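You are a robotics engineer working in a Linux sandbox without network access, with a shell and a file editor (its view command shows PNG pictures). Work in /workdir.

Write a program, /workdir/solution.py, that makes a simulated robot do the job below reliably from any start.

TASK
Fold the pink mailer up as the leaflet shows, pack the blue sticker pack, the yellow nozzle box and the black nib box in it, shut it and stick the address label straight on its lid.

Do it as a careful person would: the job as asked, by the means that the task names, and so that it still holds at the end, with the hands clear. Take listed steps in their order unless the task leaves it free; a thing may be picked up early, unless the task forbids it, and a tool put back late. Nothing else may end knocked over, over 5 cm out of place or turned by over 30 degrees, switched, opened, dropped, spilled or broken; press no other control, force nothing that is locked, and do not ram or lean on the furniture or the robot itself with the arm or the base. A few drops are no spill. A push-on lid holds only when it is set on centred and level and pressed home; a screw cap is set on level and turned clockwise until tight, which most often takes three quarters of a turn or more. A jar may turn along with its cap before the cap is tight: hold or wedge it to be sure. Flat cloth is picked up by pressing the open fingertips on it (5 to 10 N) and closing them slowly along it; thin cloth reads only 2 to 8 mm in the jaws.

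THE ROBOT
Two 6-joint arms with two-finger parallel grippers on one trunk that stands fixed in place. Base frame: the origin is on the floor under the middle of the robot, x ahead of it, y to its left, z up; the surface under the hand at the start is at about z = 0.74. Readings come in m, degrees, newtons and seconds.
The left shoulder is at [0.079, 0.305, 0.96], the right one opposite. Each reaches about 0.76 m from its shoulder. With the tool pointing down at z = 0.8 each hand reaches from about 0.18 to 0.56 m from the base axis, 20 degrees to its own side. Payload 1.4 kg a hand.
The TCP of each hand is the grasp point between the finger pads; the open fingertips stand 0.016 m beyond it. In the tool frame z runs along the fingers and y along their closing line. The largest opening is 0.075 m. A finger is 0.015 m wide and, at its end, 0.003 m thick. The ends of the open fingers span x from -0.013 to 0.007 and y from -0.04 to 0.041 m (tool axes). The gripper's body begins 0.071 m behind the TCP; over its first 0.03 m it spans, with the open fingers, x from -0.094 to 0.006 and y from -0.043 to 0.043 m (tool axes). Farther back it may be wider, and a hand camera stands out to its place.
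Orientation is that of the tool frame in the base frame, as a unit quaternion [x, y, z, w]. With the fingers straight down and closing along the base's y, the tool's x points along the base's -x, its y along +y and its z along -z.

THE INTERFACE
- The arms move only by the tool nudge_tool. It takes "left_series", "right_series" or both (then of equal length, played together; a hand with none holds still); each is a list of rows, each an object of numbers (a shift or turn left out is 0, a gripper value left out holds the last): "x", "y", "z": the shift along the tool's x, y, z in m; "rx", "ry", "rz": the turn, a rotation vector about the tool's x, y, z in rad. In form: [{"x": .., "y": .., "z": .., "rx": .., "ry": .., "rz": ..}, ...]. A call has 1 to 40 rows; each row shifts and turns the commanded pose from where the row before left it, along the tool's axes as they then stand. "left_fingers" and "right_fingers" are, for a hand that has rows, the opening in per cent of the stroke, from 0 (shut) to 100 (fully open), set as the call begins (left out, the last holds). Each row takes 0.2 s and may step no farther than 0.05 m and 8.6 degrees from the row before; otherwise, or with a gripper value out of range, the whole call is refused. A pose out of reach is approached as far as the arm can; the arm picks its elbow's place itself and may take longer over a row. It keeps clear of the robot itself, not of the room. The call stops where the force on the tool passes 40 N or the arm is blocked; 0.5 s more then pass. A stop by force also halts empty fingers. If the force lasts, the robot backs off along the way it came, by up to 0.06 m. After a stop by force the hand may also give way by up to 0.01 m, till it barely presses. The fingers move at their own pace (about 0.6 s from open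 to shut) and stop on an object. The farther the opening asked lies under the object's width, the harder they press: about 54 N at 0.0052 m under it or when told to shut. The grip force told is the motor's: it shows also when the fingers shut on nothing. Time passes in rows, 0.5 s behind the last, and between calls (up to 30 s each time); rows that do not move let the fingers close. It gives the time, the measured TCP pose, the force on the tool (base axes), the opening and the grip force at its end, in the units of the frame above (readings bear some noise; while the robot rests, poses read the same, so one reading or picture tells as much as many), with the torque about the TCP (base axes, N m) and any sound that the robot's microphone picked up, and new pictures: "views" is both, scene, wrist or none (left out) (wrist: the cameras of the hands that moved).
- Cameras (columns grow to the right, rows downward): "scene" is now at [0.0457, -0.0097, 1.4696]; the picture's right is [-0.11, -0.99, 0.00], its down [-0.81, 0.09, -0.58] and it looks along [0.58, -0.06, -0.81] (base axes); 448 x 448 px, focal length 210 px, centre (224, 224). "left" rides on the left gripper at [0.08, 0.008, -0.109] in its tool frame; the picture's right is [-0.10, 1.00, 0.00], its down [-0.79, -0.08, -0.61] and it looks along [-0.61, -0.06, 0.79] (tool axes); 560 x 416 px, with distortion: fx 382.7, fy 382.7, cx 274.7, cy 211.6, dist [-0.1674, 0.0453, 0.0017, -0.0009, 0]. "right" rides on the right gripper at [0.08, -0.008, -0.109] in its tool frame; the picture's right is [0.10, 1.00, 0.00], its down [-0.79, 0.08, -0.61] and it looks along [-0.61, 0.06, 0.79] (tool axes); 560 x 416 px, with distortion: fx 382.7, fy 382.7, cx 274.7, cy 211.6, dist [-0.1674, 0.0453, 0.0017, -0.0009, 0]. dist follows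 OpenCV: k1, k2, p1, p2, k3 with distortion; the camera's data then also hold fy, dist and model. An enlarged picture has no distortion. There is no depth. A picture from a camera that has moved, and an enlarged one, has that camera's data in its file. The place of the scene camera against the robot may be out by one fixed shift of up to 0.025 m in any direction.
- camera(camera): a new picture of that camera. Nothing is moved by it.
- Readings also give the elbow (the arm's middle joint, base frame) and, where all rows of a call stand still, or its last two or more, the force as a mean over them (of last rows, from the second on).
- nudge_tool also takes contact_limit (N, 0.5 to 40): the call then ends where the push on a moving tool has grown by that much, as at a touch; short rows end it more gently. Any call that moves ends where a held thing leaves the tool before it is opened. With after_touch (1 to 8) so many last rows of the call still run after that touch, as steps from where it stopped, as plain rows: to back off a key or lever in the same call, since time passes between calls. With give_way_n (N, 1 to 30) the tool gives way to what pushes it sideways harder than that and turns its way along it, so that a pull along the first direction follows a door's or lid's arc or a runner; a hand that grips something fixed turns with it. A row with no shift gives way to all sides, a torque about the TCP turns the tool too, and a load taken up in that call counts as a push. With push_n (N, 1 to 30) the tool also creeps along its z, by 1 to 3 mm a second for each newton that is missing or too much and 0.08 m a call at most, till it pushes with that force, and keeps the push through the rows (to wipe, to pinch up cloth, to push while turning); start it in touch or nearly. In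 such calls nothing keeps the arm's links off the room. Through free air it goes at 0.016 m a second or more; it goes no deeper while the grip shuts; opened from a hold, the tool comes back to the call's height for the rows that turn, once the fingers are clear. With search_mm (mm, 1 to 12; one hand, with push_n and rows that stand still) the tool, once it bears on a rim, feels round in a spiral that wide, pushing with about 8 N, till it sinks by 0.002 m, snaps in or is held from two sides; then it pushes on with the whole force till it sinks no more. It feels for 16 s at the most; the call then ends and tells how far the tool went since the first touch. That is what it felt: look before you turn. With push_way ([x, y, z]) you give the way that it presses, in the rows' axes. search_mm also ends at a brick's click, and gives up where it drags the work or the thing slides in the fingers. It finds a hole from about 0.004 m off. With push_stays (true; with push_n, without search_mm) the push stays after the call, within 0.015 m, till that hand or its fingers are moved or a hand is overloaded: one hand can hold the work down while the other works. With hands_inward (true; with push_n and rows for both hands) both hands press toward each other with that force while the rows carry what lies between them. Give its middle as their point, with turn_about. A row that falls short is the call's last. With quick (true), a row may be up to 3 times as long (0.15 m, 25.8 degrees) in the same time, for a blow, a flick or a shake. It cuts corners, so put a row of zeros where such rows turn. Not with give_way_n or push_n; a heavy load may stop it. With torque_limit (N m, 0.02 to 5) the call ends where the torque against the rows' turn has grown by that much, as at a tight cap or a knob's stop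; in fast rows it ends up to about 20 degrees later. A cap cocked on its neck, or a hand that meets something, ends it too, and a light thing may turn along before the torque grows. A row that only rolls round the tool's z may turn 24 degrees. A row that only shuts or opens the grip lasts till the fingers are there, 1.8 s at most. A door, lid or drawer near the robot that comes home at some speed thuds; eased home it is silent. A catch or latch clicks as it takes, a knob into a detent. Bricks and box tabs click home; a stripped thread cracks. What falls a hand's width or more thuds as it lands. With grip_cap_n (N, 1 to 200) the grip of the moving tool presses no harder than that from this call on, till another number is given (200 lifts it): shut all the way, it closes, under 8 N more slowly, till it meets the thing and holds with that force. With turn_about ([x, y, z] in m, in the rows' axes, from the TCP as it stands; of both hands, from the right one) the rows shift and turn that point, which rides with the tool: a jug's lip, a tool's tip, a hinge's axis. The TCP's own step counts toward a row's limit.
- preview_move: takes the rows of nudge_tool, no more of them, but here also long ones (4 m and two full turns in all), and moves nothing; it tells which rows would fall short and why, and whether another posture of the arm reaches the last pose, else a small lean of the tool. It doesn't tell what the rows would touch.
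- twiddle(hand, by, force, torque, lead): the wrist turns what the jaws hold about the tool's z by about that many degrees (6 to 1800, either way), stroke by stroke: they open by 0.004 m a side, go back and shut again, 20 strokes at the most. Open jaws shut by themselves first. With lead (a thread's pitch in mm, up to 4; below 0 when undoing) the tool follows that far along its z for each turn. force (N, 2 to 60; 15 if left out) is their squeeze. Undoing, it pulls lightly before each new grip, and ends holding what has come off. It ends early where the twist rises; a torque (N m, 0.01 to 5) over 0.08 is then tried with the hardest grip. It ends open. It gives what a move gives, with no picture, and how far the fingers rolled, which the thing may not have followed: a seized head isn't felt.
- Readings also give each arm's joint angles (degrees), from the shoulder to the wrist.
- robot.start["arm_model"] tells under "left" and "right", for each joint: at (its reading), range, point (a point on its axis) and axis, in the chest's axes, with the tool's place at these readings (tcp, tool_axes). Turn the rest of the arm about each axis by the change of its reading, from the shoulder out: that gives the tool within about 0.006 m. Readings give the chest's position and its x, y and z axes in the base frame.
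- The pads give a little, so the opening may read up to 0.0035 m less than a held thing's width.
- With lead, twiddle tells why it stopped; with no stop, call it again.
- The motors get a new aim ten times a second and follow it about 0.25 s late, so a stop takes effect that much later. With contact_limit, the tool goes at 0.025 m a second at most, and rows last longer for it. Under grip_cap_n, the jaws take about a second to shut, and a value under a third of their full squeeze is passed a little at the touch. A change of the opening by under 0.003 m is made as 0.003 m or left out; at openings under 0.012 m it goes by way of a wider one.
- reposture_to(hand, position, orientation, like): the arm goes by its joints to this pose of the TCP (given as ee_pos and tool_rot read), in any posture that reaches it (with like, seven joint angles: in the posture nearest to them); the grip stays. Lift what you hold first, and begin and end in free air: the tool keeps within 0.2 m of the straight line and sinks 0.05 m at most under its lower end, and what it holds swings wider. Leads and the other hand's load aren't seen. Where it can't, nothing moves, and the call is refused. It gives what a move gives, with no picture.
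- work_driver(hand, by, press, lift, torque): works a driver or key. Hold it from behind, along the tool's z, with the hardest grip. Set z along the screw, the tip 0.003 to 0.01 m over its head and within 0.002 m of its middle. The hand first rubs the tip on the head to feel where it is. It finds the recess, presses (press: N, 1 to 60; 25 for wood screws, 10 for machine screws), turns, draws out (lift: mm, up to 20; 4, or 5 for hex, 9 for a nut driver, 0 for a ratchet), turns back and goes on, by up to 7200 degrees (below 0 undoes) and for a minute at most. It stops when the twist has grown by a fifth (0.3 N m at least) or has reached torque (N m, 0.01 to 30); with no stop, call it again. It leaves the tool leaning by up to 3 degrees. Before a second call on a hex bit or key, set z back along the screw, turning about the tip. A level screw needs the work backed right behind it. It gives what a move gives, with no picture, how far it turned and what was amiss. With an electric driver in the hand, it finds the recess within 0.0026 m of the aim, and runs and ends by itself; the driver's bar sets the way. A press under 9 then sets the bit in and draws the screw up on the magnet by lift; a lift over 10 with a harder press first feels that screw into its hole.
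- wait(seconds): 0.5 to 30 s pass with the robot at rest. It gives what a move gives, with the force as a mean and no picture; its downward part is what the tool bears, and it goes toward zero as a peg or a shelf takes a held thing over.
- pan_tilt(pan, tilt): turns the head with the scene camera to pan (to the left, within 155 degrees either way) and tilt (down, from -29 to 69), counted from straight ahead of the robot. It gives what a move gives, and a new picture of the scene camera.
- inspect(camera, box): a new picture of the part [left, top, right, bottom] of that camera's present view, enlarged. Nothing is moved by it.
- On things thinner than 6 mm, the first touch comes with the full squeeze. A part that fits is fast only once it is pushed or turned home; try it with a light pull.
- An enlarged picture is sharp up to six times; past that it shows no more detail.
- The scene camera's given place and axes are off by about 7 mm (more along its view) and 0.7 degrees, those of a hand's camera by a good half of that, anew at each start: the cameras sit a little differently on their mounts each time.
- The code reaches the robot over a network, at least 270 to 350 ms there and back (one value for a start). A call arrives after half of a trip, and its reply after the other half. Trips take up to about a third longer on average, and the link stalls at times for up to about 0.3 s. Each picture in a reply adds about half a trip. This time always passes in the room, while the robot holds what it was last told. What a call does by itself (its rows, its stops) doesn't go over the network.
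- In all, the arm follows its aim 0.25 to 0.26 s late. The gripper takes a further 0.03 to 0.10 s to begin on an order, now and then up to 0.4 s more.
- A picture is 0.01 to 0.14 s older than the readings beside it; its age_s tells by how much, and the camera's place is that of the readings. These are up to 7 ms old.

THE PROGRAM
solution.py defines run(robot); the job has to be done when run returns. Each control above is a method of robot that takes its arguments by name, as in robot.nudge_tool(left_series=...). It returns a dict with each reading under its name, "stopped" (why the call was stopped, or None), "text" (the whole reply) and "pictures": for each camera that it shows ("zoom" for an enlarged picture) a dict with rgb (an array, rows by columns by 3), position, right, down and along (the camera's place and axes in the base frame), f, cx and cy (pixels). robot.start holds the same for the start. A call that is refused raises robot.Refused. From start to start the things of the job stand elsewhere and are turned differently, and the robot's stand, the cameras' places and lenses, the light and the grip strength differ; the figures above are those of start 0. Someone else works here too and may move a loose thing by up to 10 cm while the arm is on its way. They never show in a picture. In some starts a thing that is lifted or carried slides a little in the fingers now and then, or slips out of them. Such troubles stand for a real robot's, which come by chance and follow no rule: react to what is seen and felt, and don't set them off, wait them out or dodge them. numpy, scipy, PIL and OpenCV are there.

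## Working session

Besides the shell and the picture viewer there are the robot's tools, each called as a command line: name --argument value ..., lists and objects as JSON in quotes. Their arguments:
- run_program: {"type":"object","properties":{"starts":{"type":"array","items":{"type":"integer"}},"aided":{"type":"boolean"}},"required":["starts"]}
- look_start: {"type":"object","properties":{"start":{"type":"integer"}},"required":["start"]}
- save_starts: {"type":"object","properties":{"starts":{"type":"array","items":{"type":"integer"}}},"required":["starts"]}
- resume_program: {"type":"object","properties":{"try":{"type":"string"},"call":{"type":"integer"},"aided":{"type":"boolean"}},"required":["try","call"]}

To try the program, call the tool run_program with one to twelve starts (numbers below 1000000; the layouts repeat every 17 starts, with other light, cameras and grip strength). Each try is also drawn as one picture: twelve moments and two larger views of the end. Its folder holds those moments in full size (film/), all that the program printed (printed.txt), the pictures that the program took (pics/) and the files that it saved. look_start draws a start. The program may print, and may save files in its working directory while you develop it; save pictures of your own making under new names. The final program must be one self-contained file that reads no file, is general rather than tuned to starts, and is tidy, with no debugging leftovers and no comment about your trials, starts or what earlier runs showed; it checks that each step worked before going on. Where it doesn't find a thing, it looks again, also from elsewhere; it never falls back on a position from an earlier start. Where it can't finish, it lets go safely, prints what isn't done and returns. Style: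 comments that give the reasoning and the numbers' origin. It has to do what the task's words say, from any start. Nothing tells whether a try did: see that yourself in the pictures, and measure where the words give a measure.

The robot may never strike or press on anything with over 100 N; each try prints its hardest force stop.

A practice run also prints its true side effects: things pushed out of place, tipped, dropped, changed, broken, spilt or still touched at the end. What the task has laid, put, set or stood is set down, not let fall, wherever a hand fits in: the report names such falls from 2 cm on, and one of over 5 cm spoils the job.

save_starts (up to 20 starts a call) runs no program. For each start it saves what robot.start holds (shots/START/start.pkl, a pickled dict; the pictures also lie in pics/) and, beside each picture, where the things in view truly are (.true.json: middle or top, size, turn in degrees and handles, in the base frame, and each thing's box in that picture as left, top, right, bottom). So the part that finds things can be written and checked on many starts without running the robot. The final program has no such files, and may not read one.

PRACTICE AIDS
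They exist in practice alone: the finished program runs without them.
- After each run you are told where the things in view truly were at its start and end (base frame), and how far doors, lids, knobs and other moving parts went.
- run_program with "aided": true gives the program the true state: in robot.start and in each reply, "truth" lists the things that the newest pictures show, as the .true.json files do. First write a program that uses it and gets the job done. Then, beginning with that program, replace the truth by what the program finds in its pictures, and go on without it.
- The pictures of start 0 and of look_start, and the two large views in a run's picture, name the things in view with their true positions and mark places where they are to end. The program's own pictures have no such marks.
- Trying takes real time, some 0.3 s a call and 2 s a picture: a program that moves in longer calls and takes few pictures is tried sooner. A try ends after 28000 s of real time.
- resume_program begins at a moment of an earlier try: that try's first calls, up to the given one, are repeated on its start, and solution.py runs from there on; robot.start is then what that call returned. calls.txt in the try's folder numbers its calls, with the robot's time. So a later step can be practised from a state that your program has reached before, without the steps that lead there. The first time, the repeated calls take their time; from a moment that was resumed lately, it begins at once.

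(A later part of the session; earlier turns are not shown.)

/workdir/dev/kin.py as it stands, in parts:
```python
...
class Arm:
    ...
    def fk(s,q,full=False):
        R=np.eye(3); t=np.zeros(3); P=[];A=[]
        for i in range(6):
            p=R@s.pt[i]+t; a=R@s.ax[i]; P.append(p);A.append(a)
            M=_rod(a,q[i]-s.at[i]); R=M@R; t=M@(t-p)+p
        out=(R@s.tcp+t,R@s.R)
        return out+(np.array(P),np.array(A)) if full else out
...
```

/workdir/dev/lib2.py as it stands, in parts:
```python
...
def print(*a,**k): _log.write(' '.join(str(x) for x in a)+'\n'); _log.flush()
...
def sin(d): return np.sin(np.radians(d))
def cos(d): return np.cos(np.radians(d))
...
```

View /workdir/pics/blank_rect.png

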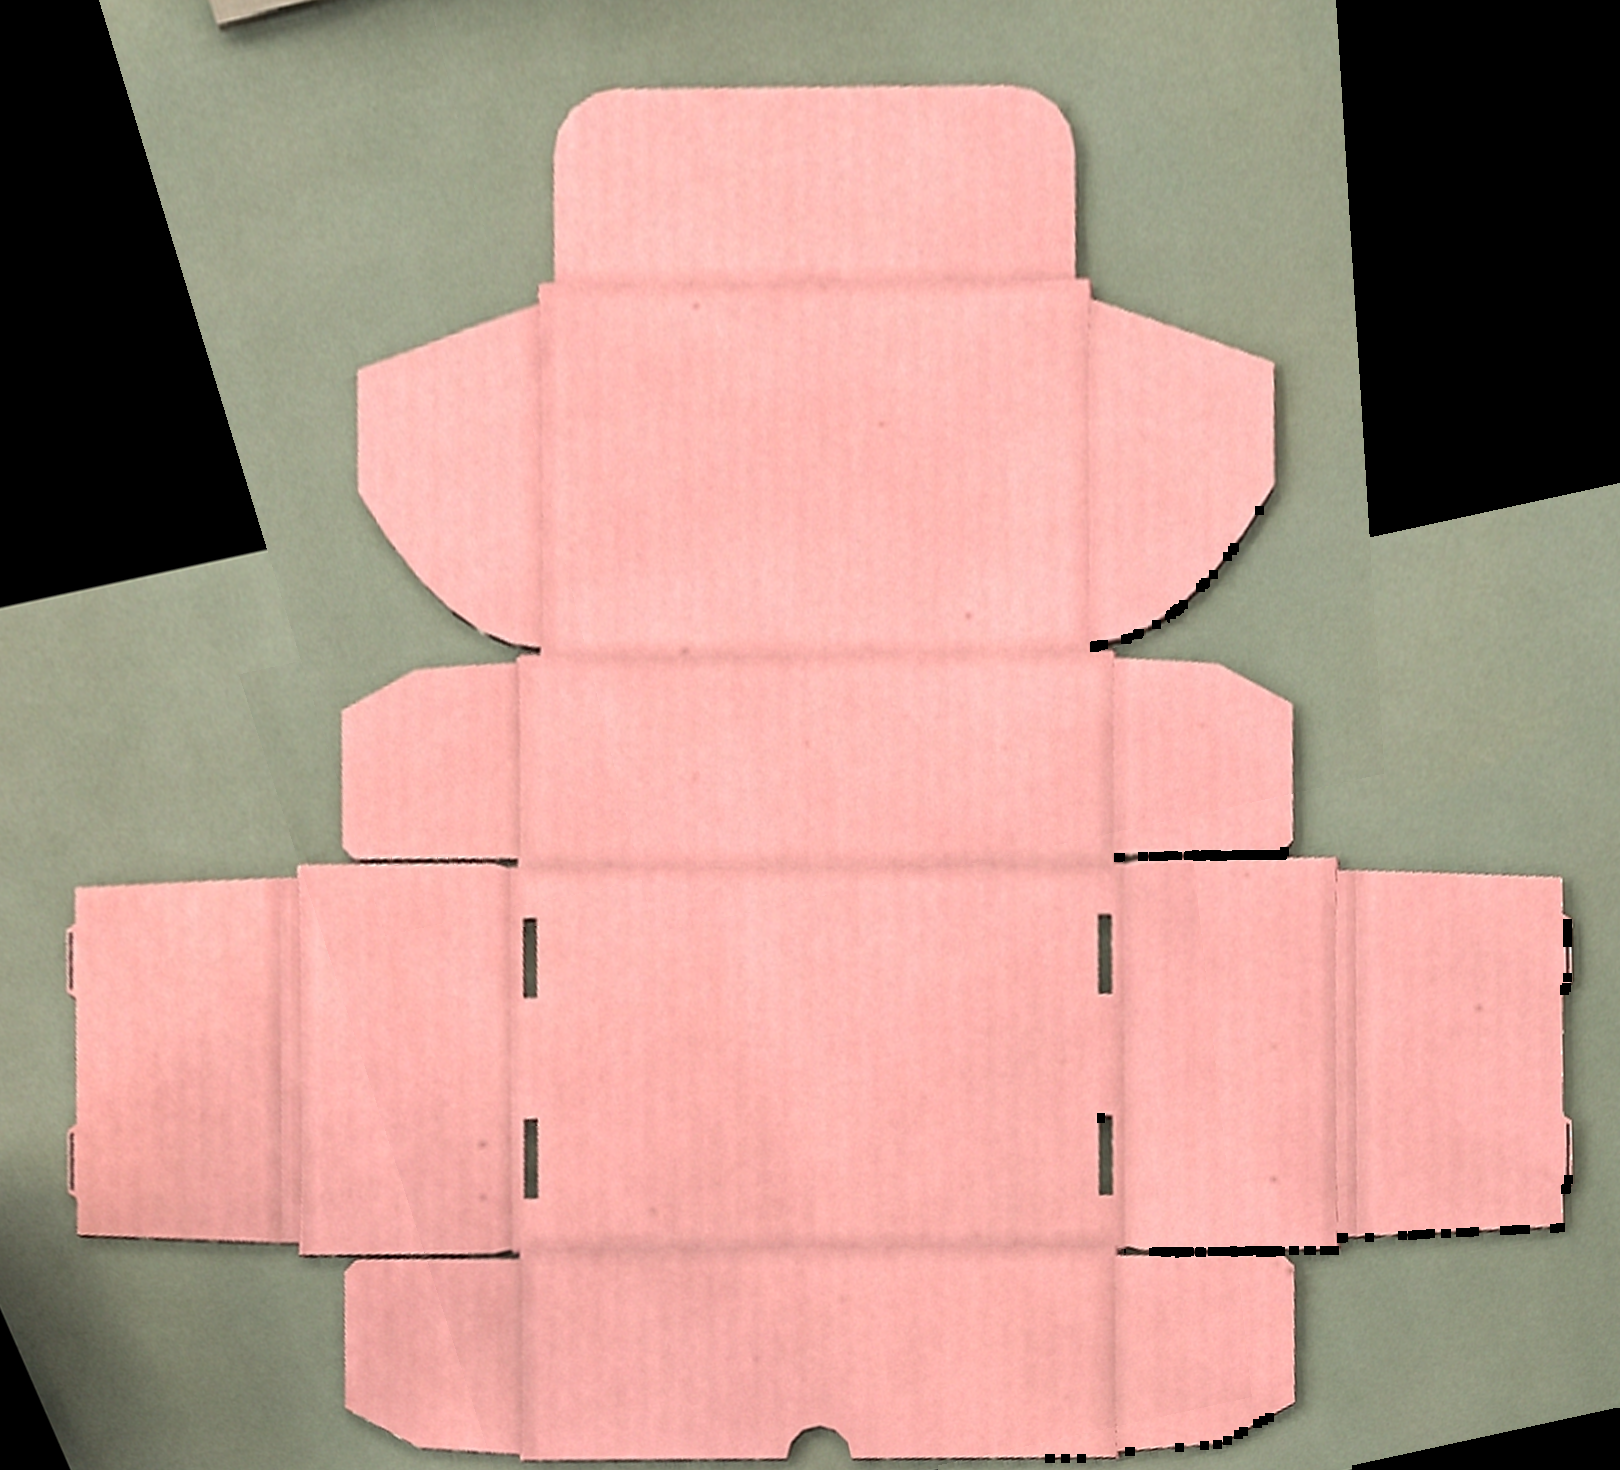

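View /workdir/pics/leaf.png

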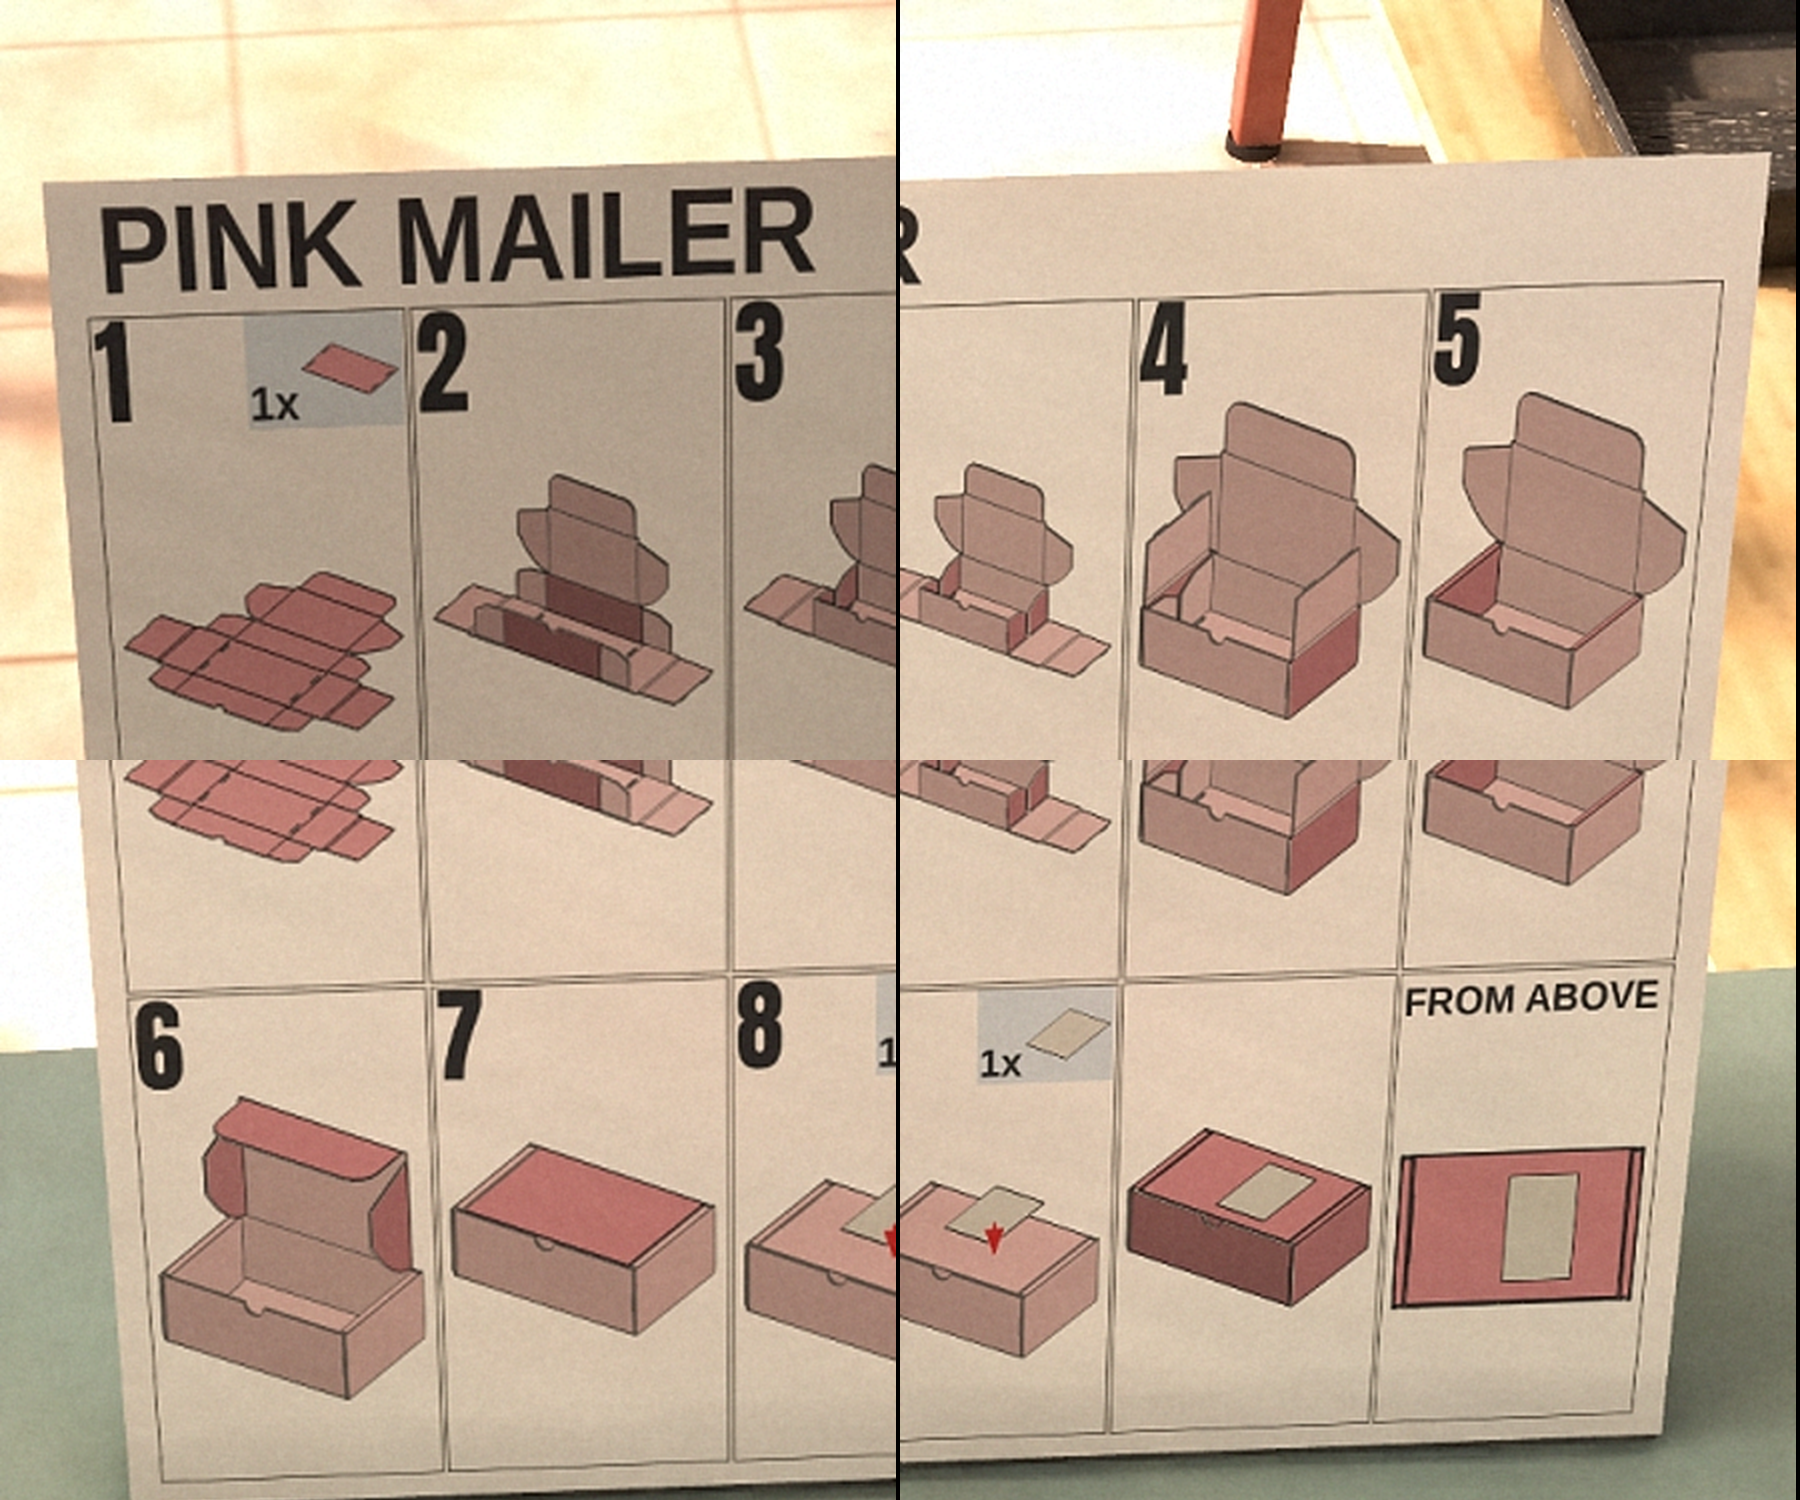

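View /workdir/pics/m1.png

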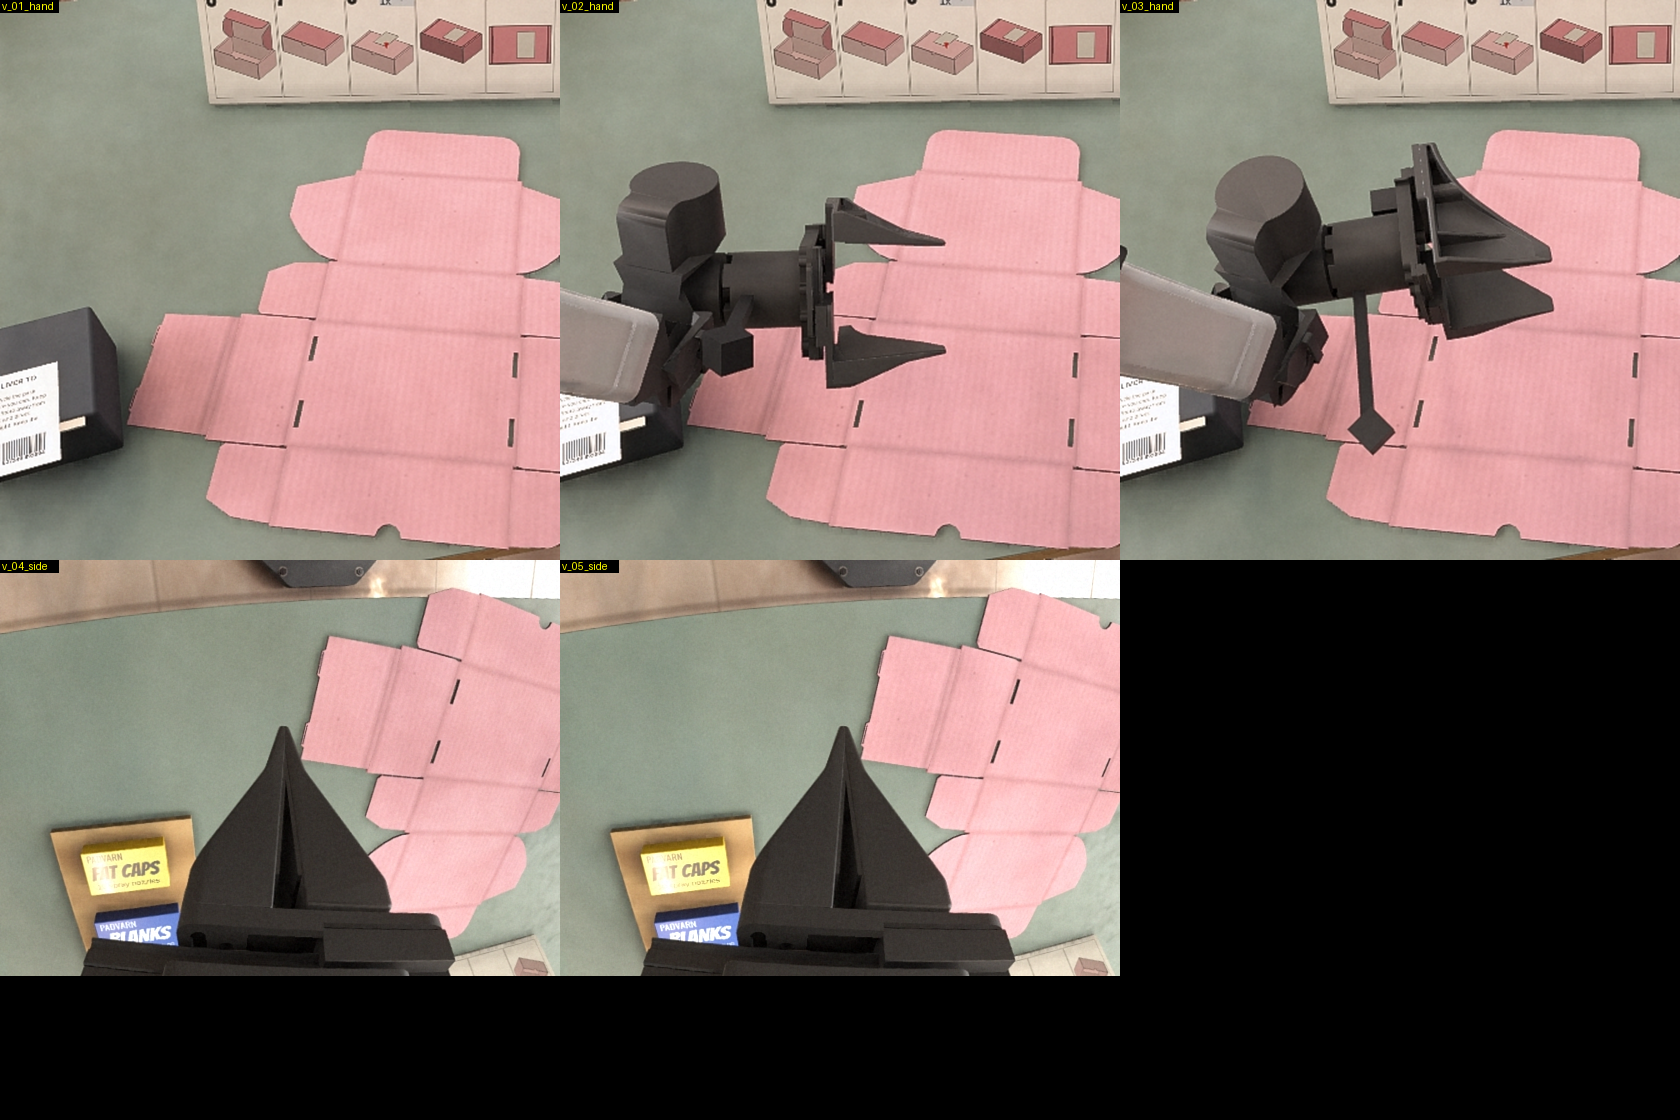

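```bash
cd /workdir && cat dev/e9.py; ls runs/019_start7 runs/019_start24 | head -40; cat res.py; python3 -c "
import pickle
s=pickle.load(open('shots/0/start.pkl','rb'))
print(s.keys()); print(s['arm_model']['left']); print(s['text'][:1500])"
```

```text
def run(robot):
    b=X(robot); keep=[]
    def base(p,R): return W(b.M.T@(np.array(p)-b.c)*1000,b.M.T@R,o=(0,0,0))
    def pic(r,key,h):
        keep.append(dict(key=key,h=h,pic=r['pictures'][key],r={k:v for k,v in b.last.items() if k!='pictures'},cmd=dict(b.cmd)))
        pickle.dump((keep,robot.start),open('keep.pkl','wb'))
    if START<17:
        sc=b.scene; al=np.array(sc['along'])
        b.go(left=base((0.3,0.4,0.95),DOWN),right=base((0.3,-0.4,0.95),DOWN),gap={'left':75,'right':0})
        for n,(p,z,y) in enumerate([((0.40,-0.05,0.95),(0,-1,0),al),((0.40,-0.05,0.95),(0,-1,0),np.cross(al,(0,-1,0))),((0.40,-0.05,0.95),(0,-1,0),(0,0,-1))]):
            R=frame(z,y)
            if R[2,0]<-0.1 or (n==0 and R[0,0]>0): R=frame(z,-np.array(y))
            b.mv('left',base(p,R),hold=1)
            c=np.array(p)-0.1*R[:,2]; b.S('hand',b.M.T@(c-b.c)*1000,0.2); pic(b.last,'zoom','left')
        b.go(left=base((0.40,0.1,0.85),DOWN),hold=1)
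        b.go(right=base((0.40,-0.2,0.95),frame((0,1,0),(1,0,0))@rv(V,37)),hold=1); b.Wp('side','right'); pic(b.last,'right','right')
        b.go(left=base((0.40,0.1,0.85),rz(-90)@DOWN),hold=1); b.Wp('side','right'); pic(b.last,'right','right')
    else:
        for h,s in (('left',-1),('right',1)):
            for x,R in [((s*90,-60,130),tool(-V)),((s*90,-60,60),tool(-V)),((s*160,-60,100),tool(-V,(s*U,20))),((s*90,40,100),tool(-V,(-V,25))),((s*100,60,80),tool(-V)),((s*90,-90,100),tool(s*U)),((s*90,-90,100),tool(s*U,(-V,15))),
                        ((s*90,-20,100),tool(s*U-V,(s*U,30))),((s*20,-60,120),tool(-V,(s*U,40))),((s*90,-60,130),tool(-V))]:
                b.mv(h,W(x,R),hold=1,views='wrist'); pic(b.last,h,h)
            for F in ((0,0,-8),(0,0,-25),(-s*8,0,-25),(0,8,-25),(0,-8,-25)):
                if F==(0,0,-8): b.mv(h,W((s*85,-45,20),tool(-V)),gap=0)
                b.mv(h,W((s*85,-45,3),tool(-V),F),step=6,hold=1,views='wrist'); pic(b.last,h,h); b.st(F,h)
            b.mv(h,W((s*85,-45,30),tool(-V)),step=10); b.mv(h,W((s*300,-50,200),tool(-V)))
runs/019_start24:
calls.txt
film
film.png
keep.pkl
log.txt
pics
printed.txt
rec.pkl
solution.py

runs/019_start7:
calls.txt
film
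film.png
keep.pkl
log.txt
pics
printed.txt
rec.pkl
solution.py
v_01_hand.png
v_02_hand.png
v_03_hand.png
v_04_side.png
v_05_side.png
#!/usr/bin/env python3
# res.py RUN CALL : store the state of a try after that call, for resume_program
import sys,pickle,os
run,call=sys.argv[1],int(sys.argv[2])
rec,scene=pickle.load(open(f'/workdir/runs/{run}/rec.pkl','rb'))
e=[r for r in rec if r['calls']==call][0]
os.makedirs('/workdir/state',exist_ok=True)
d={k:v for k,v in e.items() if k!='r'}; d['scene']=scene
pickle.dump(d,open('/workdir/state/%d.pkl'%int(run.split('start')[-1].split('_')[0]),'wb')); print('t',e['r']['t'])
dict_keys(['stopped', 'text', 't', 'left_ee_pos', 'left_tool_rot', 'left_force', 'left_wrist_torque', 'left_finger_gap', 'left_gripper_force', 'left_joint angles', 'left_elbow', 'right_ee_pos', 'right_tool_rot', 'right_force', 'right_wrist_torque', 'right_finger_gap', 'right_gripper_force', 'right_joint angles', 'right_elbow', 'chest position', 'chest axes', 'head pan, tilt', 'pictures', 'arm_model'])
{'at': [-15.0, 6.6, 0.0, 103.32, 70.15, 90.42, -14.83], 'range': [[-148.0, 173.0], [-88.0, 118.0], [0.0, 0.0], [2.0, 175.0], [-88.0, 88.0], [2.0, 178.0], [-118.0, 118.0]], 'point': [[0.06, 0.3, -0.0409], [0.0793, 0.3052, 0.0], [0.0793, 0.3052, 0.0], [0.1086, 0.313, 0.2622], [0.3509, 0.3779, 0.2352], [0.3889, 0.3882, 0.1611], [0.3507, 0.3782, 0.1259]], 'axis': [[0.0, 0.0, -1.0], [-0.2589, 0.9659, 0.0], [0.0, 0.0, 0.0], [-0.2589, 0.9659, 0.0], [-0.2589, 0.9659, 0.0], [0.9659, 0.2589, -0.0013], [0.0032, -0.0067, 1.0]], 'slides': [False, False, False, False, False, False, False], 'tcp': [0.3062, 0.3789, -0.005], 'tool_axes': [[-1.0, -0.003, 0.0032], [-0.0029, 1.0, 0.0067], [-0.0032, 0.0067, -1.0]]}
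t: 0.0
left_ee_pos: [0.3064, 0.3788, 0.9549]
left_tool_rot: [-0.001, 1.0, 0.004, -0.002]
left_force: [0.6, 0.8, -0.2]
left_wrist_torque: [0.03, 0.01, 0.0]
left_finger_gap: 0.075
left_gripper_force: 0.0
left_joint angles: [-15.0, 6.6, 0.0, 103.3, 70.2, 90.4, -14.8]
left_elbow: [0.1088, 0.3129, 1.2221]
right_ee_pos: [0.3077, -0.2479, 1.0017]
right_tool_rot: [-0.001, 1.0, 0.002, 0.001]
right_force: [-0.7, 0.1, -0.4]
right_wrist_torque: [-0.01, 0.01, -0.02]
right_finger_gap: 0.075
right_gripper_force: 0.1
right_joint angles: [10.0, 5.2, 0.0, 94.2, 80.4, 89.7, 9.9]
right_elbow: [0.1031, -0.2919, 1.223]
chest position: [0.0001, 0.0, 0.96]
chest axes: [[1.0, -0.0004, 0.0], [0.0004, 1.0, 0.0], [0.0, 0.0, 1.0]]
head pan, tilt: [-6.0, 54.3]
```

```bash
cd /workdir && cat > dev/lay.py <<'E'
import pickle,json,numpy as np,cv2
tiles=[]
for s in range(17):
    st=pickle.load(open(f'shots/{s}/start.pkl','rb')); p=st['pictures']['scene']
    T=json.load(open(f'shots/{s}/pics/000_scene.true.json'))['things']
    k=300.;H=270;Wd=420
    X,Y=np.meshgrid(0.95-np.arange(H)/k,0.65-np.arange(Wd)/k,indexing='ij')
    d=np.stack([X,Y,0*X+.74],-1)-p['position']; z=d@p['along']
    im=cv2.remap(p['rgb'],(p['cx']+p['f']*(d@p['right'])/z).astype('f4'),(p['cy']+p['f']*(d@p['down'])/z).astype('f4'),cv2.INTER_CUBIC)
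    px=lambda x,y:(int((0.65-y)*k),int((0.95-x)*k))
    for t in T:
        if t['name'] in('label feeder','order goods board','pink mailer'):
            r=cv2.boxPoints(((t['centre'][0],t['centre'][1]),(t['size'][0],t['size'][1]),t['yaw']))
            cv2.polylines(im,[np.array([px(*q) for q in r])],True,(255,255,0),1)
            if t['name']=='pink mailer': print(s,t['centre'][:2],t['yaw'],end=' ')
            else: print(t['name'][:5],t['centre'][:2],t['yaw'],end=' ')
    print()
    c=(0.37,0.0)
    out=[(100,-135),(160,-135),(160,-65),(252,-60),(252,60),(160,65),(155,232),(90,260),(88,325)]
    out=out+[(-u,v) for u,v in out[::-1]]
    cv2.polylines(im,[np.array([px(c[0]+v/1000,c[1]-u/1000) for u,v in out])],True,(0,255,255),1)
    cv2.putText(im,str(s),(3,18),0,0.7,(255,255,255),2); tiles.append(im)
tiles+=[tiles[0]*0]*3
cv2.imwrite('pics/a.png',np.vstack([np.hstack(tiles[i*4:i*4+4]) for i in range(5)])[:,:,::-1])
E
python3 dev/lay.py
```

```text
0 [0.367, -0.044] -120.0 label [0.469, 0.331] -102.0 order [0.459, -0.447] 165.0 
1 [0.328, 0.081] -114.0 
2 [0.381, -0.048] -55.0 
3 [0.352, -0.058] -109.0 
4 [0.465, 0.008] -58.0 order [0.513, -0.386] 16.0 
5 [0.411, -0.052] -107.0 label [0.39, 0.306] -78.0 order [0.557, -0.517] -114.0 
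6 [0.387, -0.163] -116.0 order [0.4, -0.515] 98.0 
7 [0.413, -0.044] -105.0 label [0.442, 0.279] -82.0 
8 [0.434, -0.065] -124.0 order [0.483, -0.454] 150.0 
9 [0.432, -0.023] -64.0 label [0.409, 0.319] -106.0 order [0.521, -0.464] -101.0 
10 [0.387, 0.051] -78.0 order [0.405, -0.391] 125.0 
11 [0.403, 0.12] -89.0 order [0.361, -0.365] 14.0 
12 [0.398, 0.026] -108.0 label [0.507, 0.368] -118.0 order [0.416, -0.396] -5.0 
13 [0.394, 0.025] -138.0 label [0.39, 0.356] -90.0 order [0.414, -0.384] 103.0 
14 [0.415, 0.064] -97.0 label [0.508, 0.394] -117.0 order [0.549, -0.402] 63.0 
15 [0.388, -0.054] -129.0 label [0.409, 0.301] -66.0 order [0.455, -0.504] -50.0 
16 [0.396, -0.112] -76.0 label [0.475, 0.247] -81.0 order [0.521, -0.556] -37.0 
```

View /workdir/pics/a.png

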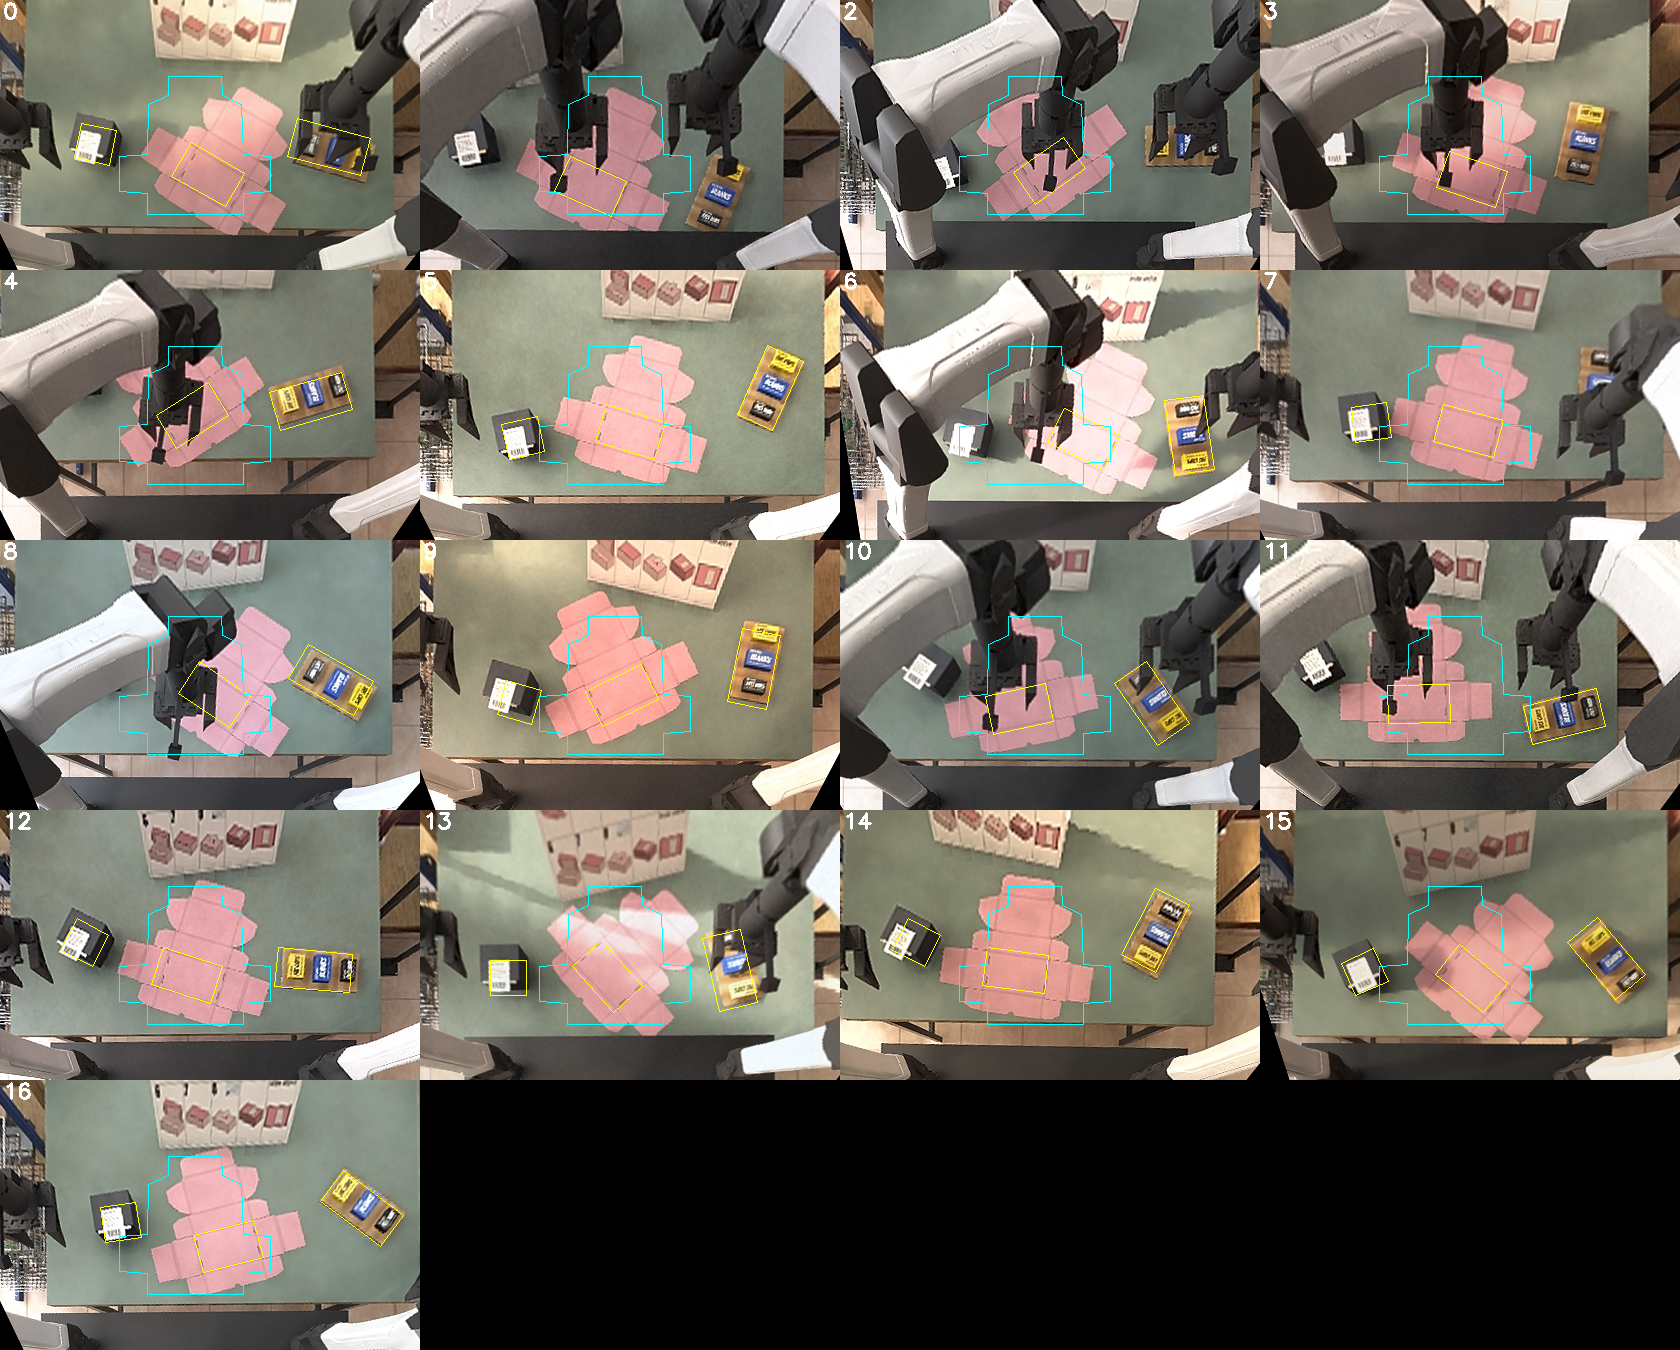

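```bash
cd /workdir
cat > dev/col.py <<'E'
# offline collision model: convex point sets per link
import numpy as np
from scipy.spatial import ConvexHull
def cyl(a,b,r,n=10):
    a=np.array(a,float);b=np.array(b,float);d=b-a;d/=np.linalg.norm(d)
    e=np.cross(d,[0.3,0.5,0.81]);e/=np.linalg.norm(e);f=np.cross(d,e);t=np.arange(n)*2*np.pi/n
    c=r*(np.cos(t)[:,None]*e+np.sin(t)[:,None]*f); return np.r_[a+c,b+c]
def box(x,y,z): return np.array([(a,b,c) for a in x for b in y for c in z],float)
def hand_parts(gap):
    P={}
    for s,n in((1,'f+'),(-1,'f-')):
        g=gap/2
        P[n+'a']=np.array([(x,s*y,z) for x,t,z in[(6,2,16),(-5,2,16),(6,6,-12),(-32,4,-12)] for y in(g,g+t)],float)
        P[n+'b']=np.array([(x,s*y,z) for x,t,z in[(6,6,-12),(-32,4,-12),(6,21,-50),(-70,12,-42),(-94,10,-52),(6,26,-72),(-94,26,-72)] for y in(g,g+t)],float)
    P['plate']=box((-94,6),(-44,44),(-71,-92))
    P['motor']=cyl((-44.5,0,-92),(-44.5,0,-135),30)
    P['cam']=box((66,94),(-22,22),(-123,-95)); P['stalk']=cyl((-20,0,-118),(80,0,-109),5,6)
    return P
def arm_parts(arm,q,gap):
    p,R,P,A=arm.fk(q,True); out={k:p*1000+v@R.T for k,v in hand_parts(gap).items()}
    P=P*1000; z=R[:,2]; c5=p*1000+R@np.array([-44.5,0,-166]); a5=(P[4]-c5); a5/=np.linalg.norm(a5)
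    out['m6']=cyl(c5+32*z,c5-30*z,31)
    out['m5']=cyl(c5+30*a5,c5+92*a5,31)
    out['l4']=np.r_[cyl(c5+35*a5,c5+75*a5,28),cyl(P[3]-32*A[3],P[3]+32*A[3],32)]
    out['fore']=cyl(P[3],P[2]+(P[3]-P[2])*0.15,38)
    out['upper']=cyl(P[1],P[2],42)
    return out
def dist(A,B,it=40):
    """distance between convex hulls (Frank-Wolfe/Gilbert), 0 if they meet"""
    x=A.mean(0)-B.mean(0); lo=-1e9
    for _ in range(it):
        n=np.linalg.norm(x)
        if n<0.3: return 0.
        s=A[np.argmin(A@x)]-B[np.argmax(B@x)]; lo=max(lo,s@x/n)
        if n-lo<0.5 or lo>60: break
        d=s-x; x=x+d*min(1,-(x@d)/(d@d))
    return max(lo,0.)
E
cat > dev/ov.py <<'E'
import sys; sys.path.insert(0,'dev')
import pickle,numpy as np,cv2
from kin import *; from col import *
keep,st=pickle.load(open('runs/019_start7/keep.pkl','rb')); A=Arm(st,'left'); T=[]
for k in keep[:3]:
    p=k['pic']; im=cv2.resize(p['rgb'],None,fx=1,fy=1).copy(); im=np.clip(255*(im/255.)**0.6,0,255).astype('u1')
    q=np.radians(k['r']['left_joint angles'])[[0,1,3,4,5,6]]
    for n,v in arm_parts(A,q,75).items():
        d=v/1000-p['position']; z=d@p['along']; uv=np.c_[p['cx']+p['f']*(d@p['right'])/z,p['cy']+p['f']*(d@p['down'])/z]
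        cv2.polylines(im,[cv2.convexHull(uv.astype('i4'))],True,(0,255,255),1)
    T.append(im[100:480]); print(im.shape,np.degrees(q).round())
cv2.imwrite('pics/a.png',np.hstack(T)[:,:,::-1])
E
python3 dev/ov.py
```

```text
(448, 448, 3) [-8. 26. 88. 88. 82. 12.]
(448, 448, 3) [ 21.  37. 119. -41.  19. 118.]
(448, 448, 3) [ 26.  43. 114. -67.  25.  90.]
```

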